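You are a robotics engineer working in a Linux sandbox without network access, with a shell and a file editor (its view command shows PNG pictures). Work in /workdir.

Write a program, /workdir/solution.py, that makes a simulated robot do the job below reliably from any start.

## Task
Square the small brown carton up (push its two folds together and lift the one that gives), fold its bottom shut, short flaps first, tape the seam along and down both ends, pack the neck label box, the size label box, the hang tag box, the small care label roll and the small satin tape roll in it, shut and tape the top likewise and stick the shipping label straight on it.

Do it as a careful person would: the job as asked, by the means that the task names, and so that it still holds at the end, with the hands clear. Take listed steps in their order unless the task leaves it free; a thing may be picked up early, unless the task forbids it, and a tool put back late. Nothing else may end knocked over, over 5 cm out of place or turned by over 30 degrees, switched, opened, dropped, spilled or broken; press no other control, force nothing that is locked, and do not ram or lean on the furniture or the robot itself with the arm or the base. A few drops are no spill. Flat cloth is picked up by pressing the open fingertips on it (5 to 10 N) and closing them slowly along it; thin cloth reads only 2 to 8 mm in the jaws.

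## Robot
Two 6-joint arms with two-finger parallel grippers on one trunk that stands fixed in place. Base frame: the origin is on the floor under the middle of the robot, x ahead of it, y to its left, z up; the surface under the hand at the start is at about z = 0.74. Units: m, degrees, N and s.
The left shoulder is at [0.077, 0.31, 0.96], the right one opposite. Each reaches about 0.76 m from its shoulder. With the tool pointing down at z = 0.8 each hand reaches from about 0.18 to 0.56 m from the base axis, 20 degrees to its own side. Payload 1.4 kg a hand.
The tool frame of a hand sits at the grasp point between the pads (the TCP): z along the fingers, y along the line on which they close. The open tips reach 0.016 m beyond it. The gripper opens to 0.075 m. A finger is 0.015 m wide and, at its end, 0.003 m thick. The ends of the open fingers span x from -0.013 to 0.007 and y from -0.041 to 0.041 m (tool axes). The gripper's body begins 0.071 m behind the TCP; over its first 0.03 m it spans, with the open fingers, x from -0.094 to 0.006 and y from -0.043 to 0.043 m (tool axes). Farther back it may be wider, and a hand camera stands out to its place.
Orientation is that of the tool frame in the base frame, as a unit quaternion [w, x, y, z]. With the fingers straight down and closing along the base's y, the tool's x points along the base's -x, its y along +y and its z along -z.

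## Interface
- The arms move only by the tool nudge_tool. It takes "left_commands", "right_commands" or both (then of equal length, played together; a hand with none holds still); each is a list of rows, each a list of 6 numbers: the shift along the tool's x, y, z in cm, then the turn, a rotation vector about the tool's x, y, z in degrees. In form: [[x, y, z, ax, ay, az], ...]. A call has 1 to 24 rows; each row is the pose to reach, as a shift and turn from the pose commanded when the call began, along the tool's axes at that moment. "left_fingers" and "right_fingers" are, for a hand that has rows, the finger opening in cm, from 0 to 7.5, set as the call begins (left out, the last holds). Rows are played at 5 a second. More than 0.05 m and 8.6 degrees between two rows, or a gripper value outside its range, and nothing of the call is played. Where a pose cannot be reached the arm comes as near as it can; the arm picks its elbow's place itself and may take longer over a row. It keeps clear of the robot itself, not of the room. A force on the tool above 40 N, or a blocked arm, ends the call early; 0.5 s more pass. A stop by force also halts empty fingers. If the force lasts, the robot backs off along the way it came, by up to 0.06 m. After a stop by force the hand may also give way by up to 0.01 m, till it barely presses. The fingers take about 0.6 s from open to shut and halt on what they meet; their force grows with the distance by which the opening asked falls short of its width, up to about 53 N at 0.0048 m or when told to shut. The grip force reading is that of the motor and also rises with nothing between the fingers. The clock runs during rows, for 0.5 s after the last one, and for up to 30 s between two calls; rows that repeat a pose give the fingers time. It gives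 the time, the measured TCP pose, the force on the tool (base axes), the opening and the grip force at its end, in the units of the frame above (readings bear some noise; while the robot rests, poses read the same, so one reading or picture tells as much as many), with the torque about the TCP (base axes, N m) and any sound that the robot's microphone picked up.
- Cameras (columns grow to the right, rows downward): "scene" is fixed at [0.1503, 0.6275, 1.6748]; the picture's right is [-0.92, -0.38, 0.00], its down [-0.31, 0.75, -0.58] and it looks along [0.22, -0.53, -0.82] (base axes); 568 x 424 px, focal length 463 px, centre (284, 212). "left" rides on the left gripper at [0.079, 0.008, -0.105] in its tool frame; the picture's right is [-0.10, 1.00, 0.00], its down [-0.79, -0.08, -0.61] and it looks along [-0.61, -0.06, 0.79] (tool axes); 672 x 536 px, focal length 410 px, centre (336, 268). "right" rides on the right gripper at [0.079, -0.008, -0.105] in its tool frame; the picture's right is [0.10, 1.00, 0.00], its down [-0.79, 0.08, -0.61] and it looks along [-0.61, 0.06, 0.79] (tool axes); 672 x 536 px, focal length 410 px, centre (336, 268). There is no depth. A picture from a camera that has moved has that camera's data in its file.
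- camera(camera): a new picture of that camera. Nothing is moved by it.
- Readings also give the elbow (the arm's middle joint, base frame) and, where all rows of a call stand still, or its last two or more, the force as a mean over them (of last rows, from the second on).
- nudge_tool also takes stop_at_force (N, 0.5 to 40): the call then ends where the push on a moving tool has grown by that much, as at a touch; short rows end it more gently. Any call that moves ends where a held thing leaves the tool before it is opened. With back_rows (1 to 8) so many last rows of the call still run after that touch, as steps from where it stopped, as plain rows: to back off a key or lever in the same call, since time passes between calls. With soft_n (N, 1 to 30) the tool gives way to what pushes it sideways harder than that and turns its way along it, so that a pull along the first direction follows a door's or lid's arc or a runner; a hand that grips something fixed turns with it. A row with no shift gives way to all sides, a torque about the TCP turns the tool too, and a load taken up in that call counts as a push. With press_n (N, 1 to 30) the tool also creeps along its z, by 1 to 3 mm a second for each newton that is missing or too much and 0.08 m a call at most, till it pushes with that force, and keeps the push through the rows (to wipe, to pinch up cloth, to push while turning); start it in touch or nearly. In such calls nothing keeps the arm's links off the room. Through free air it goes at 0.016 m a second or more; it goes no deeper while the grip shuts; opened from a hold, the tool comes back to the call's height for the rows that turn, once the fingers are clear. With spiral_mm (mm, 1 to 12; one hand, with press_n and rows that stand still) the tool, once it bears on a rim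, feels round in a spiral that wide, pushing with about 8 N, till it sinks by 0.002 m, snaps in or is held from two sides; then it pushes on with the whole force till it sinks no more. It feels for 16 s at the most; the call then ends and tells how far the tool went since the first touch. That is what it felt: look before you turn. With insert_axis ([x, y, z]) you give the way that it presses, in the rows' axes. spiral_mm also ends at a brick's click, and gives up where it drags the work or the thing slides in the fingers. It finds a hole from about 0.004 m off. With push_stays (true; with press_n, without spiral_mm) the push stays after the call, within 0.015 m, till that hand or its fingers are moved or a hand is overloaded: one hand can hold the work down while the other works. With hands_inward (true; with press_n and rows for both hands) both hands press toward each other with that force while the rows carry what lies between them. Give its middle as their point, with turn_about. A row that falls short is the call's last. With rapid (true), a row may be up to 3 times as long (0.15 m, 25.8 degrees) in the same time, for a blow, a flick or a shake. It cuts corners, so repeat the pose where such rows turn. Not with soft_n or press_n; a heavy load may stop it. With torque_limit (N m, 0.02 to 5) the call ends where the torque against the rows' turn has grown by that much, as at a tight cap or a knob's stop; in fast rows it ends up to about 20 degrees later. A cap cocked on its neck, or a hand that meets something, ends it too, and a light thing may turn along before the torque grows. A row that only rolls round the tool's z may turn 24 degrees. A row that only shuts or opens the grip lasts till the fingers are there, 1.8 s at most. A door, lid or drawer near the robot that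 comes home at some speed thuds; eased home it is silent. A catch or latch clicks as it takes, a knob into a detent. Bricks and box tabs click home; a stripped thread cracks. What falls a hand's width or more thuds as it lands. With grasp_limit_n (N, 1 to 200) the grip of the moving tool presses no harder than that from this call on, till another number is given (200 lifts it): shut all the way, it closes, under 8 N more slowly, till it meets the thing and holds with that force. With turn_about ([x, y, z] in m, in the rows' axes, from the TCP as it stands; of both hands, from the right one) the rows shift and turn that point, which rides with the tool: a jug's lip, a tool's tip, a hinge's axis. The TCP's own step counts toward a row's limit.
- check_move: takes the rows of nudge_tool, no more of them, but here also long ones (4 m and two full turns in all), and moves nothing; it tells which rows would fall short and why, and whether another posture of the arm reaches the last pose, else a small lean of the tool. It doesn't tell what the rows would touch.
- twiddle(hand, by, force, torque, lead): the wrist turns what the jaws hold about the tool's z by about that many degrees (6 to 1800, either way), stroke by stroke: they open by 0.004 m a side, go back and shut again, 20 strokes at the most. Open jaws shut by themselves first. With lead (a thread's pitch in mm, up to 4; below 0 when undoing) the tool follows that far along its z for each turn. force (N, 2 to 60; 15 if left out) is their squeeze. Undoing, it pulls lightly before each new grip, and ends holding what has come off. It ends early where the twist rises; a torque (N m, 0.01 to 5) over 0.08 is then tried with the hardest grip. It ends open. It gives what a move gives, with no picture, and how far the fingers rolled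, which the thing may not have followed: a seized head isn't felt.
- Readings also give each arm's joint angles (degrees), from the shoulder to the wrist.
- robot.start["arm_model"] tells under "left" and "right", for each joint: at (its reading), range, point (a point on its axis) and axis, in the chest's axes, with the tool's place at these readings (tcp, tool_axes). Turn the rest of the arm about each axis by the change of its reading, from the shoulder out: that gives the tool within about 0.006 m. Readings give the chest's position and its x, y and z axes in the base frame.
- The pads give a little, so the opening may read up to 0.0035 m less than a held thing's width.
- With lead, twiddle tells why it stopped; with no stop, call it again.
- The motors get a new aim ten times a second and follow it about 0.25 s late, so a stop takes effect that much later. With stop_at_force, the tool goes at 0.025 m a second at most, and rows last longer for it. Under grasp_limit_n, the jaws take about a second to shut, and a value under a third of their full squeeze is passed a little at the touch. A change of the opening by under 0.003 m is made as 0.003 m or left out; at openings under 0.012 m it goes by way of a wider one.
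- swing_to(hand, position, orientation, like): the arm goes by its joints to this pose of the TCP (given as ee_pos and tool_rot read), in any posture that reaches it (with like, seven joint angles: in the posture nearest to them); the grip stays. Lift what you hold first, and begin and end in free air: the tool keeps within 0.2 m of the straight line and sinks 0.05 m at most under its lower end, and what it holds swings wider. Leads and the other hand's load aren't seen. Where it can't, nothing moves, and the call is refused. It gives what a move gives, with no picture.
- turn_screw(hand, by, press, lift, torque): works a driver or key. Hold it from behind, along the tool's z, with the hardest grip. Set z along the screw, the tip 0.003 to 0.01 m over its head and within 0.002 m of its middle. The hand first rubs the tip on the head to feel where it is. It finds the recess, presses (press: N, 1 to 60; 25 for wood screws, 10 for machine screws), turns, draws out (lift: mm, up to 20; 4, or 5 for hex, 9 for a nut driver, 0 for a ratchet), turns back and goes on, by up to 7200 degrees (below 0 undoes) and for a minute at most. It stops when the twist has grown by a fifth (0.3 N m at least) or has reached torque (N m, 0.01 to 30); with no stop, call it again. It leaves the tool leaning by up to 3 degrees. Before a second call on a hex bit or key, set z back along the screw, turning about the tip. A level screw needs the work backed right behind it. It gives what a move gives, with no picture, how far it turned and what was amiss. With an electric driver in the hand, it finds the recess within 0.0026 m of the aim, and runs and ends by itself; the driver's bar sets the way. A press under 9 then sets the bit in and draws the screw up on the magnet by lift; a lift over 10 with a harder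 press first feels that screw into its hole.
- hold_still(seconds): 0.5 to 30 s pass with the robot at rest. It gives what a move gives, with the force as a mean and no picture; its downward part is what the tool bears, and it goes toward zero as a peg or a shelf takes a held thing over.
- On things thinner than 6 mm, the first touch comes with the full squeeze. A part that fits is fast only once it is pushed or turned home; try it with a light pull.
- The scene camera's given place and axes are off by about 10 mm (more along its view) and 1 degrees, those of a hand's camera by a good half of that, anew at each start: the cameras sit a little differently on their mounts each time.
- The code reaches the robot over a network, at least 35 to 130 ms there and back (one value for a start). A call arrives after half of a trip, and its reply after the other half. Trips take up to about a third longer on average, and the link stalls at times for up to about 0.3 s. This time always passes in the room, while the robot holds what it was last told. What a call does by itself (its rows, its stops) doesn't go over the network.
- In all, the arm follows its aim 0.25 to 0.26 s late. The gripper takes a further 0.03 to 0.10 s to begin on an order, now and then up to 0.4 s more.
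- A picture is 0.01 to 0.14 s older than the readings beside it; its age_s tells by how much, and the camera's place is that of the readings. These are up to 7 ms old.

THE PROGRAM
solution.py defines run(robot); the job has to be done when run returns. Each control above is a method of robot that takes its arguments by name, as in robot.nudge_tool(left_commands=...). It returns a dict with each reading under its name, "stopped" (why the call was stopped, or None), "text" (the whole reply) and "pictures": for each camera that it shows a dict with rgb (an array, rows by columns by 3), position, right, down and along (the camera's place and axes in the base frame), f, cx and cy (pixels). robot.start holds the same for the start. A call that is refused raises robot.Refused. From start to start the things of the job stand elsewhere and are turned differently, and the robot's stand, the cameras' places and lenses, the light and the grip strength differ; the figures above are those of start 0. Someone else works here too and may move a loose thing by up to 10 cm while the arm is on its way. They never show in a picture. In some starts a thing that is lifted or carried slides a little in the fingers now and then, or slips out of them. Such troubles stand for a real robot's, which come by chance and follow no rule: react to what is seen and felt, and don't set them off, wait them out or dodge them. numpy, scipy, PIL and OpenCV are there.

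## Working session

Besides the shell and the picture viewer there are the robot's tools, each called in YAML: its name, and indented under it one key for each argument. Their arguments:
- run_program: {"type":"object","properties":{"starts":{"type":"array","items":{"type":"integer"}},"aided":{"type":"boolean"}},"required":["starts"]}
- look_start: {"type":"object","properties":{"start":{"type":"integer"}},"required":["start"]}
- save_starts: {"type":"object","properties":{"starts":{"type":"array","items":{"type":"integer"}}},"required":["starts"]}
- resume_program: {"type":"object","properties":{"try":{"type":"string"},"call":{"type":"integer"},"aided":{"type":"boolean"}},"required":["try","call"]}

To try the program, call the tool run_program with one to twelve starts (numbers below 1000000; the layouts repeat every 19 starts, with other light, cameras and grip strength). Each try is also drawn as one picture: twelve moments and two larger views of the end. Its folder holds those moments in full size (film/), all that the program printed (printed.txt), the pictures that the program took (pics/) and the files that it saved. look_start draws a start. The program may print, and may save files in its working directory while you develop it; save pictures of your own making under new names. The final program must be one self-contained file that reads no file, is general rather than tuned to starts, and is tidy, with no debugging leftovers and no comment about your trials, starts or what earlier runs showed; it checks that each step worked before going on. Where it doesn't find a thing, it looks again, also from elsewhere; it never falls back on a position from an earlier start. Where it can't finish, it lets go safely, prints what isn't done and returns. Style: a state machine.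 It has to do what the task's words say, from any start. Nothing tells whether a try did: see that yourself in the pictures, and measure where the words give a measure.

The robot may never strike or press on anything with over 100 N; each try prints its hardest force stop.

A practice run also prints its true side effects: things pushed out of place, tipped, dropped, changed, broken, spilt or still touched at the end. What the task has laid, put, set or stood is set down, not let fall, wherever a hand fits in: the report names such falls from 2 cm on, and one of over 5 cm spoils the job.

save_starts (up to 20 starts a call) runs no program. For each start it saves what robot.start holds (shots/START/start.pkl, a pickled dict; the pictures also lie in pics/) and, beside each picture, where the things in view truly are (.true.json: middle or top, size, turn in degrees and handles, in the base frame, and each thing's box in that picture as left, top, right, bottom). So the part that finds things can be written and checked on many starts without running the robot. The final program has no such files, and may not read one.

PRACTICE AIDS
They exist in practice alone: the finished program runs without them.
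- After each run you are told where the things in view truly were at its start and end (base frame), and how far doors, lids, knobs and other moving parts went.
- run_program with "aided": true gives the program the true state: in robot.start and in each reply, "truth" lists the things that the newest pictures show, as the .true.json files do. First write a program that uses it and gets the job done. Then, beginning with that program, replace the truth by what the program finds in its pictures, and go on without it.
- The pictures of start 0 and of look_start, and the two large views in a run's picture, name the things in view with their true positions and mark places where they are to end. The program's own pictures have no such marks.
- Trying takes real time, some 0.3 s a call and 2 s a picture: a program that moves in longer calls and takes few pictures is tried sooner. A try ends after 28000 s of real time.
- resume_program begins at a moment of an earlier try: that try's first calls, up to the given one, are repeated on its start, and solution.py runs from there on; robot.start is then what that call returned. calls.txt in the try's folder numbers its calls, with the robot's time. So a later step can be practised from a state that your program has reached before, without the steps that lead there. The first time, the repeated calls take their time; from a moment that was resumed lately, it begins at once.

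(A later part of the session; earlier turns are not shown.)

run_program:
  starts: [0,1,4,6,7,8,9,10]
  aided: true

```text
start 0: the program ran to its end; ended at 1063 s after 526 calls; force stops 0; side effects: none; picture: runs/090_start0/film.png
truly, at the start (base frame, m): small brown carton middle [0.391, -0.098, 0.742], turned -87.0 degrees; neck label box middle [0.6, -0.098, 0.757], turned 15.0 degrees; small brown carton inside top [0.347, -0.1, 0.818], turned -87.0 degrees; size label box middle [0.469, 0.23, 0.755], turned -1.0 degrees; hang tag box middle [0.553, 0.065, 0.758], turned -7.0 degrees; small care label roll middle [0.398, 0.107, 0.756], turned 32.0 degrees; small satin tape roll middle [0.622, 0.155, 0.756], turned -75.0 degrees; shipping label middle [0.736, -0.398, 0.815], turned -77.0 degrees; small brown carton back bottom flap middle [0.31, -0.252, 0.751], turned to 0.0 degrees (shut 90.0, open 0.0); small brown carton back wall middle [0.399, -0.248, 0.751], turned to 178.0 degrees (shut 90.0, open 0.0); small brown carton front bottom flap middle [0.303, -0.103, 0.742], turned to 0.0 degrees (shut 90.0, open 0.0); small brown carton left bottom flap middle [0.305, -0.067, 0.748], turned to 0.0 degrees (shut 90.0, open 0.0); small brown carton left wall middle [0.39, -0.063, 0.748], turned to 2.0 degrees (shut 90.0, open 0.0); small brown carton back top flap middle [0.488, -0.243, 0.751], turned to 0.0 degrees (shut 90.0, open 0.0); small brown carton front top flap middle [0.48, -0.094, 0.742], turned to 0.0 degrees (shut 90.0, open 0.0); small brown carton left top flap middle [0.475, -0.059, 0.748], turned to 0.0 degrees (shut 90.0, open 0.0)
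truly, at the end (base frame, m): small brown carton middle [0.492, 0.037, 0.792], turned -42.0 degrees; shipping label middle [0.477, 0.013, 0.845], turned 35.0 degrees; red tape gun middle [0.548, -0.57, 0.769], turned -11.0 degrees; small brown carton back wall middle [0.392, -0.079, 0.792], turned to 91.5 degrees (shut 90.0, open 0.0); small brown carton back top flap middle [0.417, -0.051, 0.843], turned to 89.9 degrees (shut 90.0, open 0.0); small brown carton left wall middle [0.359, 0.054, 0.792], turned to 88.5 degrees (shut 90.0, open 0.0); small brown carton right top flap middle [0.496, -0.071, 0.839], turned to 89.9 degrees (shut 90.0, open 0.0); small brown carton left top flap middle [0.388, 0.029, 0.839], turned to 89.9 degrees (shut 90.0, open 0.0); small brown carton right wall middle [0.525, -0.097, 0.792], turned to 88.5 degrees (shut 90.0, open 0.0)
truly, parts that move: small brown carton back bottom flap turns from 90 (shut) to 0 (open) degrees: 0 at the start, -13.7 to 90.3 on the way, 90 at the end; small brown carton back wall turns from 90 (shut) to 0 (open) degrees: 178 at the start, 45 to 178 on the way, 91.5 at the end; small brown carton front bottom flap turns from 90 (shut) to 0 (open) degrees: 0 at the start, 0 to 90.3 on the way, 90 at the end; small brown carton left bottom flap turns from 90 (shut) to 0 (open) degrees: 0 at the start, -0.5 to 106.7 on the way, 89.7 at the end; small brown carton left wall turns from 90 (shut) to 0 (open) degrees: 2 at the start, 2 to 135 on the way, 88.5 at the end; small brown carton back top flap turns from 90 (shut) to 0 (open) degrees: 0 at the start, -0.1 to 90.3 on the way, 89.9 at the end; small brown carton front top flap turns from 90 (shut) to 0 (open) degrees: 0 at the start, -0.3 to 90.3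 on the way, 90.2 at the end; small brown carton left top flap turns from 90 (shut) to 0 (open) degrees: 0 at the start, -1.2 to 106.3 on the way, 89.9 at the end
885 run_tape: the tape broke on the way
1035 the label has stuck askew
end 56 None 5

start 1: the program ran to its end; ended at 932 s after 491 calls; force stops 0; side effects: none; picture: runs/090_start1/film.png
truly, at the start (base frame, m): small brown carton middle [0.26, -0.195, 0.742], turned -116.0 degrees; neck label box middle [0.318, 0.024, 0.757], turned 42.0 degrees; small brown carton inside top [0.219, -0.175, 0.818], turned -116.0 degrees; size label box middle [0.423, 0.1, 0.755], turned 9.0 degrees; hang tag box middle [0.432, -0.31, 0.758], turned -178.0 degrees; small care label roll middle [0.555, -0.107, 0.756], turned -15.0 degrees; small satin tape roll middle [0.511, -0.24, 0.756], turned -67.0 degrees; shipping label middle [0.194, -0.531, 0.815], turned -156.0 degrees; small brown carton back top flap middle [0.275, -0.368, 0.751], turned to 0.0 degrees (shut 90.0, open 0.0); small brown carton back wall middle [0.195, -0.33, 0.751], turned to 178.0 degrees (shut 90.0, open 0.0); label feeder middle [0.208, -0.561, 0.777], turned -156.0 degrees; small brown carton left bottom flap middle [0.198, -0.126, 0.748], turned to 0.0 degrees (shut 90.0, open 0.0); small brown carton left wall middle [0.275, -0.163, 0.748], turned to 2.0 degrees (shut 90.0, open 0.0); small brown carton front bottom flap middle [0.18, -0.156, 0.742], turned to 0.0 degrees (shut 90.0, open 0.0); small brown carton front top flap middle [0.34, -0.233, 0.742], turned to 0.0 degrees (shut 90.0, open 0.0); small brown carton back bottom flap middle [0.115, -0.291, 0.751], turned to 0.0 degrees (shut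 90.0, open 0.0)
truly, at the end (base frame, m): small brown carton middle [0.465, 0.0, 0.792], turned -98.0 degrees; neck label box middle [0.381, -0.044, 0.764], turned -97.0 degrees; small brown carton inside top [0.389, 0.011, 0.748], turned -98.0 degrees; size label box middle [0.381, -0.055, 0.796], turned -96.0 degrees; hang tag box middle [0.398, 0.051, 0.765], turned -99.0 degrees; small care label roll middle [0.388, 0.01, 0.799], turned 6.0 degrees; small satin tape roll middle [0.6, 0.005, 0.756], turned -126.0 degrees; shipping label middle [0.194, -0.531, 0.815], turned -156.0 degrees; small brown carton front top flap middle [0.465, 0.0, 0.881], turned to 0.1 degrees (shut 90.0, open 0.0); small brown carton left top flap middle [0.404, 0.119, 0.878], turned to -0.9 degrees (shut 90.0, open 0.0); small brown carton left wall middle [0.404, 0.118, 0.793], turned to 87.4 degrees (shut 90.0, open 0.0); small brown carton front bottom flap middle [0.427, 0.005, 0.742], turned to 90.1 degrees (shut 90.0, open 0.0); small brown carton left bottom flap middle [0.4, 0.08, 0.746], turned to 89.7 degrees (shut 90.0, open 0.0); small brown carton back bottom flap middle [0.35, 0.01, 0.742], turned to 89.8 degrees (shut 90.0, open 0.0); small brown carton back top flap middle [0.312, 0.015, 0.882], turned to 0.4 degrees (shut 90.0, open 0.0); small brown carton right bottom flap middle [0.376, -0.065, 0.746], turned to 89.7 degrees (shut 90.0, open 0.0)
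truly, parts that move: small brown carton back top flap turns from 90 (shut) to 0 (open) degrees: 0 at the start, 0 to 1.7 on the way, 0.4 at the end; small brown carton back wall turns from 90 (shut) to 0 (open) degrees: 178 at the start, 45 to 178 on the way, 92.6 at the end; small brown carton left bottom flap turns from 90 (shut) to 0 (open) degrees: 0 at the start, -0.3 to 109.4 on the way, 89.7 at the end; small brown carton left wall turns from 90 (shut) to 0 (open) degrees: 2 at the start, 2 to 135 on the way, 87.4 at the end; small brown carton front bottom flap turns from 90 (shut) to 0 (open) degrees: 0 at the start, 0 to 90.3 on the way, 90.1 at the end; small brown carton front top flap turns from 90 (shut) to 0 (open) degrees: 0 at the start, -0.1 to 1.4 on the way, 0.1 at the end; small brown carton back bottom flap turns from 90 (shut) to 0 (open) degrees: 0 at the start, -13.1 to 90.3 on the way, 89.8 at the end; small brown carton left top flap turns from 90 (shut) to 0 (open) degrees: 0 at the start, -1.1 to 0 on the way, -0.9 at the end
129 clear_space: a move was stopped (stopped in row 6 (left hand): the held thing left the tool; the commanded pose is now the measured one)
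171 there is no better place for the satin tape roll yet
586 pack: a move was stopped (stopped in row 5 (left hand): the held thing left the tool; the commanded pose is now the measured one)
638 pack: the size label box is not where it was
750 pack: a move was stopped (stopped in row 5 (left hand): the held thing left the tool; the commanded pose is now the measured one)
853 pack: the satin tape roll is not where it was
909 pack: a move was stopped (stopped in row 5 (left hand): the held thing left the tool; the commanded pose is now the measured one)
928 pack: the satin tape roll is not where it was
end 49 review_turn 2

start 4: the program ran to its end; ended at 1013 s after 602 calls; force stops 0; side effects: none; picture: runs/090_start4/film.png
truly, at the start (base frame, m): small brown carton middle [0.296, 0.101, 0.742], turned -68.0 degrees; small brown carton inside top [0.254, 0.085, 0.818], turned -68.0 degrees; size label box middle [0.303, 0.369, 0.755], turned -107.0 degrees; hang tag box middle [0.455, 0.343, 0.758], turned -160.0 degrees; small care label roll middle [0.424, 0.496, 0.756], turned 71.0 degrees; small satin tape roll middle [0.554, 0.179, 0.756], turned 5.0 degrees; shipping label middle [0.551, -0.241, 0.815], turned -111.0 degrees; small brown carton back bottom flap middle [0.268, -0.071, 0.751], turned to 0.0 degrees (shut 90.0, open 0.0); small brown carton front bottom flap middle [0.213, 0.068, 0.742], turned to 0.0 degrees (shut 90.0, open 0.0); small brown carton back wall middle [0.351, -0.038, 0.751], turned to 178.0 degrees (shut 90.0, open 0.0); small brown carton left bottom flap middle [0.204, 0.103, 0.748], turned to 0.0 degrees (shut 90.0, open 0.0); small brown carton left wall middle [0.283, 0.134, 0.748],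 turned to 2.0 degrees (shut 90.0, open 0.0); small brown carton right bottom flap middle [0.285, -0.102, 0.744], turned to -0.0 degrees (shut 90.0, open 0.0); small brown carton right wall middle [0.364, -0.071, 0.744], turned to 2.0 degrees (shut 90.0, open 0.0); small brown carton back top flap middle [0.434, -0.006, 0.751], turned to 0.0 degrees (shut 90.0, open 0.0); small brown carton front top flap middle [0.378, 0.134, 0.742], turned to 0.0 degrees (shut 90.0, open 0.0)
truly, at the end (base frame, m): small brown carton middle [0.478, 0.023, 0.792], turned -98.0 degrees; shipping label middle [0.443, 0.028, 0.845], turned -9.0 degrees; red tape gun middle [0.351, -0.405, 0.769], turned -8.0 degrees; small brown carton left wall middle [0.418, 0.142, 0.792], turned to 87.4 degrees (shut 90.0, open 0.0); small brown carton left top flap middle [0.414, 0.104, 0.839], turned to 89.9 degrees (shut 90.0, open 0.0); label feeder middle [0.583, -0.252, 0.777], turned -111.0 degrees; small brown carton right wall middle [0.386, -0.08, 0.792], turned to 87.4 degrees (shut 90.0, open 0.0); small brown carton back top flap middle [0.363, 0.033, 0.843], turned to 90.0 degrees (shut 90.0, open 0.0); small brown carton right top flap middle [0.39, -0.042, 0.839], turned to 89.9 degrees (shut 90.0, open 0.0); small brown carton back wall middle [0.325, 0.039, 0.792], turned to 92.6 degrees (shut 90.0, open 0.0); small brown carton front top flap middle [0.441, 0.029, 0.843], turned to 90.3 degrees (shut 90.0, open 0.0)
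truly, parts that move: small brown carton back bottom flap turns from 90 (shut) to 0 (open) degrees: 0 at the start, -13.4 to 90.3 on the way, 90 at the end; small brown carton front bottom flap turns from 90 (shut) to 0 (open) degrees: 0 at the start, 0 to 90.3 on the way, 90 at the end; small brown carton back wall turns from 90 (shut) to 0 (open) degrees: 178 at the start, 45 to 178 on the way, 92.6 at the end; small brown carton left bottom flap turns from 90 (shut) to 0 (open) degrees: 0 at the start, 0 to 105 on the way, 89.7 at the end; small brown carton left wall turns from 90 (shut) to 0 (open) degrees: 2 at the start, 2 to 135 on the way, 87.4 at the end; small brown carton right bottom flap turns from 90 (shut) to 0 (open) degrees: -0 at the start, -1.2 to 116.1 on the way, 89.7 at the end; small brown carton right wall turns from 90 (shut) to 0 (open) degrees: 2 at the start, 2 to 135 on the way, 87.4 at the end; small brown carton back top flap turns from 90 (shut) to 0 (open) degrees: 0 at the start, -0.1 to 90.3 on the way, 90 at the end
end 51 None 6

start 6: the program ran to its end; ended at 1199 s after 647 calls; force stops 0; side effects: size cabinet d36 was changed; picture: runs/090_start6/film.png
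truly, at the start (base frame, m): small brown carton middle [0.339, 0.008, 0.742], turned -123.0 degrees; neck label box middle [0.41, 0.203, 0.757], turned -78.0 degrees; small brown carton inside top [0.302, 0.033, 0.818], turned -123.0 degrees; size label box middle [0.212, 0.432, 0.755], turned -60.0 degrees; hang tag box middle [0.427, 0.453, 0.758], turned -14.0 degrees; small care label roll middle [0.389, 0.331, 0.756], turned -14.0 degrees; small satin tape roll middle [0.252, 0.277, 0.756], turned 135.0 degrees; shipping label middle [0.502, -0.223, 0.815], turned -92.0 degrees; small brown carton front bottom flap middle [0.265, 0.057, 0.742], turned to 0.0 degrees (shut 90.0, open 0.0); small brown carton left bottom flap middle [0.287, 0.084, 0.748], turned to 0.0 degrees (shut 90.0, open 0.0); small brown carton left wall middle [0.359, 0.038, 0.748], turned to 2.0 degrees (shut 90.0, open 0.0); small brown carton back bottom flap middle [0.183, -0.069, 0.751], turned to 0.0 degrees (shut 90.0, open 0.0); small brown carton back wall middle [0.258, -0.117, 0.751], turned to 178.0 degrees (shut 90.0, open 0.0); small brown carton front top flap middle [0.414, -0.04, 0.742], turned to 0.0 degrees (shut 90.0, open 0.0); small brown carton left top flap middle [0.43, -0.008, 0.748], turned to 0.0 degrees (shut 90.0, open 0.0); small brown carton back top flap middle [0.332, -0.166, 0.751], turned to 0.0 degrees (shut 90.0, open 0.0)
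truly, at the end (base frame, m): small brown carton middle [0.419, 0.011, 0.795], turned -91.0 degrees; neck label box middle [0.337, -0.042, 0.765], turned -90.0 degrees; size label box middle [0.217, 0.434, 0.762], turned -58.0 degrees; hang tag box middle [0.427, 0.453, 0.758], turned -14.0 degrees; small care label roll middle [0.389, 0.331, 0.756], turned -14.0 degrees; small satin tape roll middle [0.211, 0.261, 0.756], turned 167.0 degrees; shipping label middle [0.303, -0.317, 0.74], turned -65.0 degrees; small brown carton right top flap middle [0.338, -0.102, 0.878], turned to 0.7 degrees (shut 90.0, open 0.0); red tape gun middle [0.38, -0.456, 0.769], turned 51.0 degrees; small brown carton back top flap middle [0.263, 0.008, 0.881], turned to -0.3 degrees (shut 90.0, open 0.0); small brown carton right wall middle [0.34, -0.103, 0.794], turned to 87.4 degrees (shut 90.0, open 0.0); small brown carton front top flap middle [0.417, 0.011, 0.884], turned to 0.8 degrees (shut 90.0, open 0.0); small brown carton back wall middle [0.265, 0.007, 0.792], turned to 92.6 degrees (shut 90.0, open 0.0); small brown carton right bottom flap middle [0.34, -0.064, 0.747], turned to 89.7 degrees (shut 90.0, open 0.0); small brown carton left top flap middle [0.342, 0.122, 0.878], turned to -0.8 degrees (shut 90.0, open 0.0); label feeder middle [0.535, -0.224, 0.777], turned -92.0 degrees
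truly, parts that move: small brown carton front bottom flap turns from 90 (shut) to 0 (open) degrees: 0 at the start, 0 to 90.3 on the way, 89.1 at the end; small brown carton left bottom flap turns from 90 (shut) to 0 (open) degrees: 0 at the start, -0.1 to 107 on the way, 89.7 at the end; small brown carton left wall turns from 90 (shut) to 0 (open) degrees: 2 at the start, 2 to 135 on the way, 87.4 at the end; small brown carton back bottom flap turns from 90 (shut) to 0 (open) degrees: 0 at the start, -14.1 to 90.3 on the way, 89.1 at the end; small brown carton back wall turns from 90 (shut) to 0 (open) degrees: 178 at the start, 45 to 178 on the way, 92.6 at the end; small brown carton front top flap turns from 90 (shut) to 0 (open) degrees: 0 at the start, 0 to 1.5 on the way, 0.8 at the end; small brown carton left top flap turns from 90 (shut) to 0 (open) degrees: 0 at the start, -1.3 to 0 on the way, -0.8 at the end; small brown carton back top flap turns from 90 (shut) to 0 (open) degrees: 0 at the start, -2.8 to 1.7 on the way, -0.3 at the end
97 clear_space: the neck label box is not where it was
175 square_up: the fold did not give
462 run_tape: a move was stopped (stopped in row 21 (right hand): the arm was blocked; the commanded pose is now the measured one)
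523 the tape gun has slid in the fingers
604 run_tape: the tape broke on the way
659 the tape has not caught
708 the tape has not caught
754 the tape has not caught
801 the tape has not caught
850 the tape has not caught
876 start_tape: the right hand cannot reach a pose
948 the tape has not caught
1134 pack: the fingers did not close on the size label box
1196 pack: the size label box was not found
end 49 review_turn 2

start 7: the program ran to its end; ended at 1346 s after 747 calls; force stops 1, the hardest at 40 N; side effects: none; picture: runs/090_start7/film.png
truly, at the start (base frame, m): small brown carton middle [0.335, -0.004, 0.742], turned -87.0 degrees; neck label box middle [0.322, 0.181, 0.757], turned -19.0 degrees; small brown carton inside top [0.29, -0.006, 0.818], turned -87.0 degrees; size label box middle [0.365, 0.431, 0.755], turned -167.0 degrees; hang tag box middle [0.584, 0.002, 0.758], turned -90.0 degrees; small care label roll middle [0.416, 0.265, 0.756], turned -94.0 degrees; small satin tape roll middle [0.654, 0.303, 0.756], turned -13.0 degrees; shipping label middle [0.667, -0.318, 0.815], turned -88.0 degrees; small brown carton front bottom flap middle [0.246, -0.008, 0.742], turned to 0.0 degrees (shut 90.0, open 0.0); small brown carton left bottom flap middle [0.248, 0.027, 0.748], turned to 0.0 degrees (shut 90.0, open 0.0); small brown carton left wall middle [0.333, 0.032, 0.748], turned to 2.0 degrees (shut 90.0, open 0.0); small brown carton back bottom flap middle [0.254, -0.158, 0.751], turned to 0.0 degrees (shut 90.0, open 0.0); small brown carton back wall middle [0.343, -0.153, 0.751], turned to 178.0 degrees (shut 90.0, open 0.0); small brown carton left top flap middle [0.418, 0.036, 0.748], turned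 to 0.0 degrees (shut 90.0, open 0.0); small brown carton front top flap middle [0.423, 0.001, 0.742], turned to 0.0 degrees (shut 90.0, open 0.0); small brown carton back top flap middle [0.431, -0.148, 0.751], turned to 0.0 degrees (shut 90.0, open 0.0)
truly, at the end (base frame, m): small brown carton middle [0.498, 0.028, 0.793], turned -53.0 degrees; neck label box middle [0.469, -0.063, 0.764], turned -52.0 degrees; size label box middle [0.478, -0.073, 0.796], turned 128.0 degrees; hang tag box middle [0.406, 0.016, 0.765], turned 126.0 degrees; small care label roll middle [0.433, -0.017, 0.799], turned -142.0 degrees; shipping label middle [0.667, -0.318, 0.815], turned -88.0 degrees; small brown carton back top flap middle [0.402, -0.05, 0.866], turned to 52.9 degrees (shut 90.0, open 0.0); small brown carton left top flap middle [0.395, 0.04, 0.84], turned to 88.7 degrees (shut 90.0, open 0.0); small brown carton front top flap middle [0.473, 0.01, 0.866], turned to 52.8 degrees (shut 90.0, open 0.0); small brown carton right top flap middle [0.481, -0.08, 0.84], turned to 88.7 degrees (shut 90.0, open 0.0); small brown carton left wall middle [0.371, 0.07, 0.793], turned to 87.6 degrees (shut 90.0, open 0.0); small brown carton back wall middle [0.378, -0.068, 0.792], turned to 92.4 degrees (shut 90.0, open 0.0); small brown carton right wall middle [0.505, -0.11, 0.793], turned to 87.6 degrees (shut 90.0, open 0.0); red tape gun middle [0.306, -0.443, 0.789], turned 102.0 degrees; leaflet middle [0.785, 0.004, 0.873], turned -100.0 degrees
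truly, parts that move: small brown carton front bottom flap turns from 90 (shut) to 0 (open) degrees: 0 at the start, 0 to 90.3 on the way, 89.9 at the end; small brown carton left bottom flap turns from 90 (shut) to 0 (open) degrees: 0 at the start, -0.9 to 107 on the way, 89.7 at the end; small brown carton left wall turns from 90 (shut) to 0 (open) degrees: 2 at the start, 2 to 135 on the way, 87.6 at the end; small brown carton back bottom flap turns from 90 (shut) to 0 (open) degrees: 0 at the start, -14.1 to 90.3 on the way, 89.9 at the end; small brown carton back wall turns from 90 (shut) to 0 (open) degrees: 178 at the start, 45 to 178 on the way, 92.4 at the end; small brown carton left top flap turns from 90 (shut) to 0 (open) degrees: 0 at the start, -2.3 to 104.2 on the way, 88.7 at the end; small brown carton front top flap turns from 90 (shut) to 0 (open) degrees: 0 at the start, 0 to 90.3 on the way, 52.8 at the end; small brown carton back top flap turns from 90 (shut) to 0 (open) degrees: 0 at the start, -0.3 to 90.3 on the way, 52.9 at the end
760 start_tape: a move was stopped (stopped in row 1 (right hand): the force on the tool passed its limit at 40 N (the readings are from after the stop); the commanded pose is now the measured one)
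798 start_tape: the tape gun has snagged
875 the tape has not caught
926 the tape has not caught
972 the tape has not caught
1003 the tape gun has slid in the fingers
1006 start_tape: a move was stopped (stopped in row 1 (right hand): the held thing left the tool; the commanded pose is now the measured one)
1093 start_tape: the tape gun was not found
1189 start_tape: the tape gun was not found
1287 start_tape: the tape gun was not found
1343 return_gun: the tape gun was not found
end 63 return_gun 3

start 8: the program ran to its end; ended at 1125 s after 571 calls; force stops 0; side effects: none; picture: runs/090_start8/film.png
truly, at the start (base frame, m): small brown carton middle [0.472, -0.066, 0.742], turned -94.0 degrees; neck label box middle [0.448, 0.207, 0.757], turned -88.0 degrees; small brown carton inside top [0.427, -0.062, 0.818], turned -94.0 degrees; size label box middle [0.697, 0.232, 0.755], turned 112.0 degrees; hang tag box middle [0.726, -0.075, 0.758], turned 53.0 degrees; small care label roll middle [0.528, 0.102, 0.756], turned 179.0 degrees; small satin tape roll middle [0.64, 0.057, 0.756], turned 59.0 degrees; shipping label middle [0.786, -0.368, 0.815], turned -92.0 degrees; small brown carton back bottom flap middle [0.372, -0.208, 0.751], turned to 0.0 degrees (shut 90.0, open 0.0); small brown carton front bottom flap middle [0.383, -0.059, 0.742], turned to 0.0 degrees (shut 90.0, open 0.0); small brown carton left bottom flap middle [0.39, -0.024, 0.748], turned to 0.0 degrees (shut 90.0, open 0.0); small brown carton back wall middle [0.46, -0.215, 0.751], turned to 178.0 degrees (shut 90.0, open 0.0); small brown carton left wall middle [0.474, -0.031, 0.748], turned to 2.0 degrees (shut 90.0, open 0.0); small brown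 carton back top flap middle [0.549, -0.222, 0.751], turned to 0.0 degrees (shut 90.0, open 0.0); small brown carton front top flap middle [0.56, -0.073, 0.742], turned to 0.0 degrees (shut 90.0, open 0.0); small brown carton left top flap middle [0.559, -0.037, 0.748], turned to 0.0 degrees (shut 90.0, open 0.0)
truly, at the end (base frame, m): small brown carton middle [0.498, 0.039, 0.792], turned -41.0 degrees; shipping label middle [0.473, 0.005, 0.845], turned 49.0 degrees; red tape gun middle [0.577, -0.504, 0.769], turned 9.0 degrees; small brown carton back wall middle [0.4, -0.08, 0.792], turned to 92.2 degrees (shut 90.0, open 0.0); small brown carton back top flap middle [0.426, -0.051, 0.843], turned to 90.0 degrees (shut 90.0, open 0.0); small brown carton left wall middle [0.365, 0.053, 0.792], turned to 87.8 degrees (shut 90.0, open 0.0); small brown carton left top flap middle [0.395, 0.029, 0.839], turned to 90.0 degrees (shut 90.0, open 0.0); small brown carton right top flap middle [0.503, -0.07, 0.839], turned to 90.0 degrees (shut 90.0, open 0.0)
truly, parts that move: small brown carton back bottom flap turns from 90 (shut) to 0 (open) degrees: 0 at the start, -13.1 to 90.3 on the way, 90 at the end; small brown carton front bottom flap turns from 90 (shut) to 0 (open) degrees: 0 at the start, 0 to 90.3 on the way, 90 at the end; small brown carton left bottom flap turns from 90 (shut) to 0 (open) degrees: 0 at the start, -0.2 to 103.9 on the way, 89.7 at the end; small brown carton back wall turns from 90 (shut) to 0 (open) degrees: 178 at the start, 45 to 178 on the way, 92.2 at the end; small brown carton left wall turns from 90 (shut) to 0 (open) degrees: 2 at the start, 2 to 135 on the way, 87.8 at the end; small brown carton back top flap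 turns from 90 (shut) to 0 (open) degrees: 0 at the start, -0.5 to 90.3 on the way, 90 at the end; small brown carton front top flap turns from 90 (shut) to 0 (open) degrees: 0 at the start, -2.7 to 90.3 on the way, 90.3 at the end; small brown carton left top flap turns from 90 (shut) to 0 (open) degrees: 0 at the start, -1 to 105.5 on the way, 90 at the end
670 pack: the hang tag box did not go in
710 pack: a move was stopped (stopped in row 1 (left hand): the held thing left the tool; the commanded pose is now the measured one)
807 pack: a move was stopped (stopped in row 1 (left hand): the held thing left the tool; the commanded pose is now the measured one)
end 61 None 6

start 9: the program ran to its end; ended at 1247 s after 729 calls; force stops 0; side effects: none; picture: runs/090_start9/film.png
truly, at the start (base frame, m): small brown carton middle [0.348, 0.054, 0.742], turned -92.0 degrees; neck label box middle [0.33, 0.415, 0.757], turned -146.0 degrees; small brown carton inside top [0.304, 0.056, 0.818], turned -92.0 degrees; size label box middle [0.58, 0.444, 0.755], turned -122.0 degrees; hang tag box middle [0.463, 0.244, 0.758], turned 116.0 degrees; small care label roll middle [0.346, 0.282, 0.756], turned -72.0 degrees; small satin tape roll middle [0.451, 0.374, 0.756], turned -168.0 degrees; shipping label middle [0.646, -0.269, 0.815], turned -98.0 degrees; small brown carton back bottom flap middle [0.254, -0.092, 0.751], turned to 0.0 degrees (shut 90.0, open 0.0); small brown carton front bottom flap middle [0.26, 0.057, 0.742], turned to 0.0 degrees (shut 90.0, open 0.0); small brown carton back wall middle [0.343, -0.096, 0.751], turned to 178.0 degrees (shut 90.0, open 0.0); small brown carton left bottom flap middle [0.265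, 0.092, 0.748], turned to 0.0 degrees (shut 90.0, open 0.0); small brown carton left wall middle [0.35, 0.089, 0.748], turned to 2.0 degrees (shut 90.0, open 0.0); small brown carton back top flap middle [0.431, -0.099, 0.751], turned to 0.0 degrees (shut 90.0, open 0.0); small brown carton front top flap middle [0.437, 0.051, 0.742], turned to 0.0 degrees (shut 90.0, open 0.0); small brown carton left top flap middle [0.435, 0.086, 0.748], turned to 0.0 degrees (shut 90.0, open 0.0)
truly, at the end (base frame, m): small brown carton middle [0.468, 0.042, 0.792], turned -52.0 degrees; shipping label middle [0.431, 0.016, 0.846], turned 37.0 degrees; red tape gun middle [0.407, -0.299, 0.769], turned 3.0 degrees; small brown carton left wall middle [0.341, 0.081, 0.792], turned to 87.5 degrees (shut 90.0, open 0.0); small brown carton left top flap middle [0.365, 0.052, 0.839], turned to 89.7 degrees (shut 90.0, open 0.0); small brown carton right top flap middle [0.453, -0.067, 0.839], turned to 89.7 degrees (shut 90.0, open 0.0); small brown carton right wall middle [0.478, -0.096, 0.792], turned to 87.5 degrees (shut 90.0, open 0.0); small brown carton back wall middle [0.35, -0.057, 0.792], turned to 92.5 degrees (shut 90.0, open 0.0); small brown carton back top flap middle [0.381, -0.033, 0.844], turned to 88.8 degrees (shut 90.0, open 0.0); small brown carton front top flap middle [0.438, 0.019, 0.843], turned to 89.4 degrees (shut 90.0, open 0.0)
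truly, parts that move: small brown carton back bottom flap turns from 90 (shut) to 0 (open) degrees: 0 at the start, -15.3 to 90.3 on the way, 90 at the end; small brown carton front bottom flap turns from 90 (shut) to 0 (open) degrees: 0 at the start, 0 to 90.3 on the way, 90 at the end; small brown carton back wall turns from 90 (shut) to 0 (open) degrees: 178 at the start, 45 to 178 on the way, 92.5 at the end; small brown carton left bottom flap turns from 90 (shut) to 0 (open) degrees: 0 at the start, -0.2 to 104.2 on the way, 89.7 at the end; small brown carton left wall turns from 90 (shut) to 0 (open) degrees: 2 at the start, 2 to 135 on the way, 87.5 at the end; small brown carton back top flap turns from 90 (shut) to 0 (open) degrees: 0 at the start, 0 to 90.3 on the way, 88.8 at the end; small brown carton front top flap turns from 90 (shut) to 0 (open) degrees: 0 at the start, -0.3 to 90.3 on the way, 89.4 at the end; small brown carton left top flap turns from 90 (shut) to 0 (open) degrees: 0 at the start, -1.3 to 104 on the way, 89.7 at the end
780 run_tape: the tape gun has snagged
853 run_tape: the tape gun has snagged
953 run_tape: a move was stopped (stopped in row 24 (right hand): the arm was blocked; the commanded pose is now the measured one)
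1046 run_tape: a move was stopped (out of reach)
end 63 None 6

start 10: the program ran to its end; ended at 988 s after 502 calls; force stops 0; side effects: none; picture: runs/090_start10/film.png
truly, at the start (base frame, m): small brown carton middle [0.367, -0.033, 0.742], turned -82.0 degrees; neck label box middle [0.343, 0.209, 0.757], turned 81.0 degrees; small brown carton inside top [0.323, -0.04, 0.818], turned -82.0 degrees; size label box middle [0.221, 0.184, 0.755], turned -72.0 degrees; hang tag box middle [0.524, 0.115, 0.758], turned -171.0 degrees; small satin tape roll middle [0.487, 0.372, 0.756], turned 29.0 degrees; shipping label middle [0.597, -0.297, 0.815], turned -93.0 degrees; small brown carton left bottom flap middle [0.278, -0.011, 0.748], turned to 0.0 degrees (shut 90.0, open 0.0); small brown carton front bottom flap middle [0.279, -0.046, 0.742], turned to 0.0 degrees (shut 90.0, open 0.0); small brown carton left wall middle [0.362, 0.002, 0.748], turned to 2.0 degrees (shut 90.0, open 0.0); small brown carton back bottom flap middle [0.301, -0.194, 0.751], turned to 0.0 degrees (shut 90.0, open 0.0); small brown carton back wall middle [0.388, -0.181, 0.751], turned to 178.0 degrees (shut 90.0, open 0.0); small brown carton left top flap middle [0.446, 0.014, 0.748], turned to 0.0 degrees (shut 90.0, open 0.0); small brown carton right bottom flap middle [0.31, -0.228, 0.744], turned to -0.0 degrees (shut 90.0, open 0.0); small brown carton front top flap middle [0.455, -0.02, 0.742], turned to 0.0 degrees (shut 90.0, open 0.0); small brown carton right wall middle [0.394, -0.216, 0.744], turned to 2.0 degrees (shut 90.0, open 0.0)
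truly, at the end (base frame, m): small brown carton middle [0.476, 0.004, 0.792], turned -68.0 degrees; shipping label middle [0.443, -0.011, 0.845], turned 22.0 degrees; red tape gun middle [0.361, -0.525, 0.769], turned 0.0 degrees; small brown carton right top flap middle [0.432, -0.097, 0.839], turned to 89.9 degrees (shut 90.0, open 0.0); small brown carton right wall middle [0.448, -0.131, 0.792], turned to 87.4 degrees (shut 90.0, open 0.0); small brown carton left wall middle [0.363, 0.076, 0.792], turned to 87.4 degrees (shut 90.0, open 0.0); small brown carton back top flap middle [0.371, -0.046, 0.843], turned to 90.0 degrees (shut 90.0, open 0.0); small brown carton back wall middle [0.336, -0.06, 0.792], turned to 92.6 degrees (shut 90.0, open 0.0); small brown carton left top flap middle [0.379, 0.041, 0.839], turned to 89.9 degrees (shut 90.0, open 0.0); label feeder middle [0.63, -0.299, 0.777], turned -93.0 degrees
truly, parts that move: small brown carton left bottom flap turns from 90 (shut) to 0 (open) degrees: 0 at the start, -0.2 to 105.2 on the way, 89.7 at the end; small brown carton front bottom flap turns from 90 (shut) to 0 (open) degrees: 0 at the start, 0 to 90.3 on the way, 90 at the end; small brown carton left wall turns from 90 (shut) to 0 (open) degrees: 2 at the start, 2 to 135 on the way, 87.4 at the end; small brown carton back bottom flap turns from 90 (shut) to 0 (open) degrees: 0 at the start, -12.6 to 90.3 on the way, 90 at the end; small brown carton back wall turns from 90 (shut) to 0 (open) degrees: 178 at the start, 45 to 178 on the way, 92.6 at the end; small brown carton left top flap turns from 90 (shut) to 0 (open) degrees: 0 at the start, -1 to 104.8 on the way, 89.9 at the end; small brown carton right bottom flap turns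 from 90 (shut) to 0 (open) degrees: -0 at the start, -0.3 to 114.6 on the way, 89.7 at the end; small brown carton front top flap turns from 90 (shut) to 0 (open) degrees: 0 at the start, -1.4 to 90.3 on the way, 90.2 at the end
399 the tape has not caught
end 53 None 6
```

```bash
cd /workdir; python dev/tape.py 090 | cut -c1-700; cat dev/t.sh dev/l.sh
```

```text
90_start0 @200 shift0 r [-3,0,-0]<2,3,-4> [-3,0,-0]<1,2,-9> r [-2,-1,-0]<2,3,-1> r, r [-2,-1,-0]<1,6,-1> r, r, r [-5,-0,-0]<-2,-4,-6> r [-5,-0,-0]<-1,-1,5> r [-5,-0,-0]<-1,-1,-0> [-6,-1,-0]<-1,-2,2> snap T T T T
90_start0 @401 shift0 r [-1,-2,-0]<1,2,-5> r [-1,-2,-0]<1,2,-8> [-1,-2,-0]<2,3,-1> r, r [-1,-2,-0]<2,7,-3> r, r, r [-1,-2,-0]<-0,-4,-4> r [-1,-2,-0]<-0,-4,-1> r, snap, r [-1,-2,-0]<-1,-3,-4> [-1,-2,-0]<1,-1,2> snap
90_start0 @439 shift0 r [-0,-1,-0]<2,3,-5> r [-0,-1,-0]<2,3,-8> [-0,-1,-0]<3,3,-2> r, r [-0,-1,-0]<3,8,-3> r, r, r, r [-0,-1,-0]<-0,-4,-5> r [-0,-1,-0]<-0,-4,-1> r [-0,-1,-0]<-1,-3,-5> [-0,-1,-0]<1,-1,3> snap T T T T
90_start1 @226 shift4 r [-3,3,0]<1,-1,-6> r [-2,4,0]<-0,0,-10> [-2,4,0]<1,1,2> r, r [-2,4,0]<1,6,-3> r, r, r [-4,3,0]<-1,-5,-5> r [-4,3,0]<-0,-1,6> r [-4,3,0]<-1,-1,2> [-4,3,0]<-1,-2,3> snap T T T T
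0_start10 @188 shift4 [-1,-1,-0]<1,-1,-7> [-0,0,-0]<-1,-1,-12> [-0,0,-0]<-1,1,9> [-0,0,1]<-1,1,-8> [-0,0,1]<0,1,-12> [-0,0,1]<-1,2,6> [-0,0,1]<0,3,-8> [1,2,2]<0,4,-12> [1,2,2]<-1,3,4> shift0 r [-2,-1,0]<1,1,-5> r [-2,-1,0]<0,0,-8> [-2,-1,0]<2,3,-1> r, r [-2,-1,0]<1,8,-5> r, r, r [-4,-1,0]<-2,-3,-7> r [-4,-1,0]<-1,-3,1> r [-4,-1,0]<-2,-3,0> [-4,-1,0]<-1,0,3> snap T T T T
0_start10 @404 shift0 r [-1,1,1]<0,0,-3> r [-1,1,1]<0,1,-4> r [-1,1,1]<2,4,-0> r, r [-1,1,1]<0,7,-1> r, r, r [-1,1,1]<-1,-3,-6> r [-1,1,1]<-2,-1,2> r [0,0,1]<-2,-1,-3> [0,0,1]<-1,1,5> snap T T T T
90_start4 @213 shift0 r [-7,6,-1]<1,-1,-4> [-7,6,-0]<0,-0,-10> r [-7,6,-0]<2,2,-0> r, r [-7,6,-0]<1,9,-6> r, r, r [-8,6,-0]<-2,-3,-8> r [-9,5,-0]<-0,-3,2> r [-9,5,-0]<-0,-3,-1> [-9,5,-0]<-0,-1,2> snap T T T T
90_start4 @474 shift0 r [-6,7,-0]<0,1,-3> r [-6,7,-0]<0,1,-6> r [-6,7,-0]<3,4,-0> r, r [-6,7,-0]<1,8,-3> r, r, r [-6,7,-0]<-0,-4,-6> r [-6,7,-0]<-1,-1,7> r [-6,7,-0]<0,1,2> [-6,7,-0]<1,-1,5> snap T T T T
90_start6 @204 shift0 r [2,2,1]<-0,0,-6> r [2,2,1]<-0,0,-8> [2,2,1]<3,1,-1> r, r [2,2,1]<0,7,-2> r, r, r [1,2,1]<-2,-4,-5> r [1,2,1]<1,1,3> r [1,2,1]<-1,1,1> [1,2,1]<-1,0,3> snap in row 21 (right han
90_start6 @253 shift68 shift0 r [-4,12,-4]<1,3,-1> [-6,16,-5]<1,3,-12> [-9,17,-7]<3,3,1> snap, r [-9,17,-7]<2,8,-4> r, r, r [-9,17,-7]<0,-3,-4> r [-9,17,-7]<1,1,12> r [-2,1,-2]<-0,1,-5> [0,-1,-1]<-1,-3,3> snap
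90_start6 @315 shift0 [-7,12,-4]<1,1,-4> [-9,18,-5]<-1,2,-13> [-9,14,-5]<0,-3,1> [-9,18,-5]<1,3,-3> [-11,25,-7]<-1,5,-12> [-12,21,-7]<0,-3,-1> [-11,27,-8]<0,6,-3> [-12,32,-9]<-1,7,-12> [-14,27,-9]<0,-3,1> shift4 [-5,15,-6]<0,-0,-5> [-8,20,-7]<-2,0,-14> [-8,18,-7]<1,-4,-1> [-8,21,-8]<0,0,-4> [-9,27,-9]<-1,2,-12> [-10,22,-9]<2,-4,-1> [-9,27,-9]<1,3,-2> [-10,33,-10]<-0,4,-10> [-12,26,-10]<-1,-2,-3> shift0 [-12,29,-9]<-1,3,-3> [-14,33,-11]<-1,4,-12> [-14,34,-11]<1,-3,6> [-14,35,-11]<-0,4,-1> [-16,42,-13]<-1,7,-11> [-17,39,-13]<1,-3,5> [-16,43,-13]<-0,8,-1> [-17,50,-15]<-3,9,-12> [-19,45,-15]<2,-4,3> shift0 [-8,19,-6]<1,-0,-1> [-12,29,-9]<1,2,-6> [-13,29,-9]<3,-3,7> [-13,29,-10]<0,3,2> [-13,32,-1
90_start6 @482 shift8 [1,-1,-0]<1,-5,-4> [1,-1,-0]<-0,-5,-8> [1,-1,-0]<-1,-4,-0> [1,-1,-0]<0,-4,-4> [1,-1,-0]<-0,-5,-8> [1,-1,-0]<-1,-3,4> [1,-1,-0]<1,-4,-3> [1,-1,-0]<-1,-4,-9> [1,-1,-0]<0,-4,1> shift0 r [1,-2,-1]<0,-4,-4> r [1,-2,-1]<-1,-4,-6> r [1,-2,-1]<2,-1,2> r, r [1,-2,-1]<-0,4,2> r, r, r [1,-2,-1]<-0,-6,-2> r [1,-2,-1]<-1,-4,7> r [0,-3,-1]<0,-3,2> [0,-3,-1]<-1,-4,3> snap T T T T
90_start7 @182 shift0 r [0,1,-1]<1,1,-4> r [0,1,-1]<1,1,-8> [0,1,-1]<1,1,0> r, r [0,1,-1]<1,9,-3> r, r, r [0,1,-1]<-3,-3,-8> r [-1,1,-1]<1,-4,9> r [0,-5,1]<-0,-1,-2> [0,-5,1]<1,-1,4> snap T T T T
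90_start7 @377 in row 1 (right hand
90_start7 @392 shift0 [-23,42,6]<4,21,-10> [-26,51,5]<3,24,-20>
90_start7 @428 shift0 [-26,18,-1]<2,13,-7> [-27,20,-2]<1,14,-12> [-27,20,-2]<-1,-2,1> [-27,20,-2]<1,17,-8> [-31,23,-3]<-1,18,-14> [-31,23,-3]<1,-1,2> [-31,24,-3]<0,19,-9> [-32,25,-4]<0,19,-17> [-32,25,-4]<3,-1,-0> shift0 [-7,1,-5]<1,5,-1> [-11,3,-7]<-1,6,-10> [-11,3,-7]<1,-3,1> [-12,3,-7]<-2,6,-5> [-15,5,-8]<-3,7,-14> [-15,5,-8]<2,-1,4> [-16,6,-9]<-3,9,-3> [-19,8,-11]<-3,9,-15> [-19,7,-11]<-1,-1,3> shift0 [-10,-4,-7]<-2,4,-3> [-15,-4,-9]<-3,4,-7> [-15,-4,-9]<-1,0,3> [-15,-4,-9]<-2,6,-1> [-19,-1,-11]<-3,8,-11> [-19,-2,-11]<-0,0,4> [-19,-1,-12]<-1,8,-4> [-23,2,-14]<-3,11,-15> [-23,2,-14]<-0,-1,6> shift120 in row 1 (right hand
90_start7 @542
90_start7 @611
90_start7 @671
90_start8 @224 shift0 r [2,1,-2]<1,2,-0> [2,5,-2]<0,3,-7> r [2,1,-2]<2,2,-1> r, r [2,1,-2]<0,7,-2> r, r, r [-1,2,-2]<-2,-4,-6> r [-1,2,-2]<-0,-3,12> r [-1,1,-1]<-2,-1,3> [-1,1,-1]<-2,1,2> snap T T T T
90_start8 @480 shift0 r [2,-2,-0]<-1,2,-1> r [2,-2,-0]<0,3,-5> r [2,-2,-0]<2,4,-1> r, r [2,-2,-0]<0,6,-2> r, r, r [2,-2,-0]<-2,-3,-6> r [2,-2,-0]<1,-2,1> r [2,-2,-0]<-1,-1,-1> [2,-2,-0]<0,-0,4> snap T T T T
90_start9 @210 shift0 r [1,1,-0]<1,1,-3> r [1,1,-0]<1,1,-7> [1,-0,-0]<1,1,0> r, r [1,-0,-0]<1,8,-5> r, r, r [0,-0,-0]<-0,-4,-7> r [0,-0,-0]<-0,-3,8> r [-1,-1,-0]<-1,-1,2> [-1,-1,-0]<-1,-2,4> snap T T T T
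90_start9 @428 shift0 r [1,-1,0]<1,-0,-3> r [1,-1,0]<1,-0,-5> r [1,-1,0]<1,3,-2> r [-3,13,-2]<-7,-47,-18> snap
90_start9 @457 shift0 r [-3,-4,-2]<1,1,-2> r [-6,-4,-4]<1,1,-8> [-6,-4,-4]<2,4,1> r, r [-6,-4,-4]<1,6,-1> r, r, r [-6,-4,-4]<1,-4,-4> r [-6,-4,-4]<0,-1,10> [-6,-4,-4]<3,7,40> r, snap
90_start9 @509 shift0 r [1,-2,-0]<1,-1,0> r [-1,-2,-1]<-0,1,-5> r [-2,-2,-1]<2,2,1> r, r [-2,-2,-1]<1,9,-3> r, r, r [-2,-2,-1]<1,-3,-5> r [-2,-2,-1]<0,-1,3> r [-2,-2,-1]<-1,-1,-2> [-2,-2,-1]<1,-1,2> snap in row 24 (right han hand out of reach, a
90_start9 @561 shift0 r [2,-3,-0]<0,-1,1> [0,-3,-1]<-0,0,-3> r [0,-3,-1]<-0,1,1> r, r [-0,-4,-1]<0,6,-3> r, r, r [-0,-4,-1]<0,-4,-4> r [-0,-4,-1]<-1,-1,2> r [-0,-4,-1]<0,-1,-1> [-0,-4,-1]<-1,1,6> snap hand out of reach, a
90_start9 @614 shift0 r [2,-3,-0]<1,-1,-2> r [0,-3,-1]<0,0,-5> r [0,-3,-1]<1,2,-0> r, r [0,-3,-1]<-1,6,-1> r, r, r [0,-3,-1]<-1,-4,-5> r [0,-3,-1]<0,-1,6> r [0,-3,-1]<1,-1,-0> [0,-3,-1]<1,0,5> snap T T T T
#!/bin/bash
# dev/t.sh RUN_K from to [width]: part of a log
r=$(echo $1 | sed 's/_/_start/')
awk -v a=$2 -v b=$3 '$1>=a && $1<=b' /workdir/runs/$r/log.txt | sed 's/ tilt 0//; s/ w0.0//g; s/\/sight\/inspect\/shoot\/travel//; s/  */ /g; s/:\[[0-9]*\]//' | cut -c1-${4:-130}; echo
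#!/bin/bash
# dev/l.sh RUN_K [width]: whole log, short
r=$(echo $1 | sed 's/_/_start/')
sed 's/ tilt 0//; s/ w0.0//g; s/\/sight\/inspect\/shoot\/travel//; s/  */ /g; s/:\[[0-9]*\]//; s/ [rblf]-\?[01]\b//g' /workdir/runs/$r/log.txt | cut -c1-${2:-130}
```

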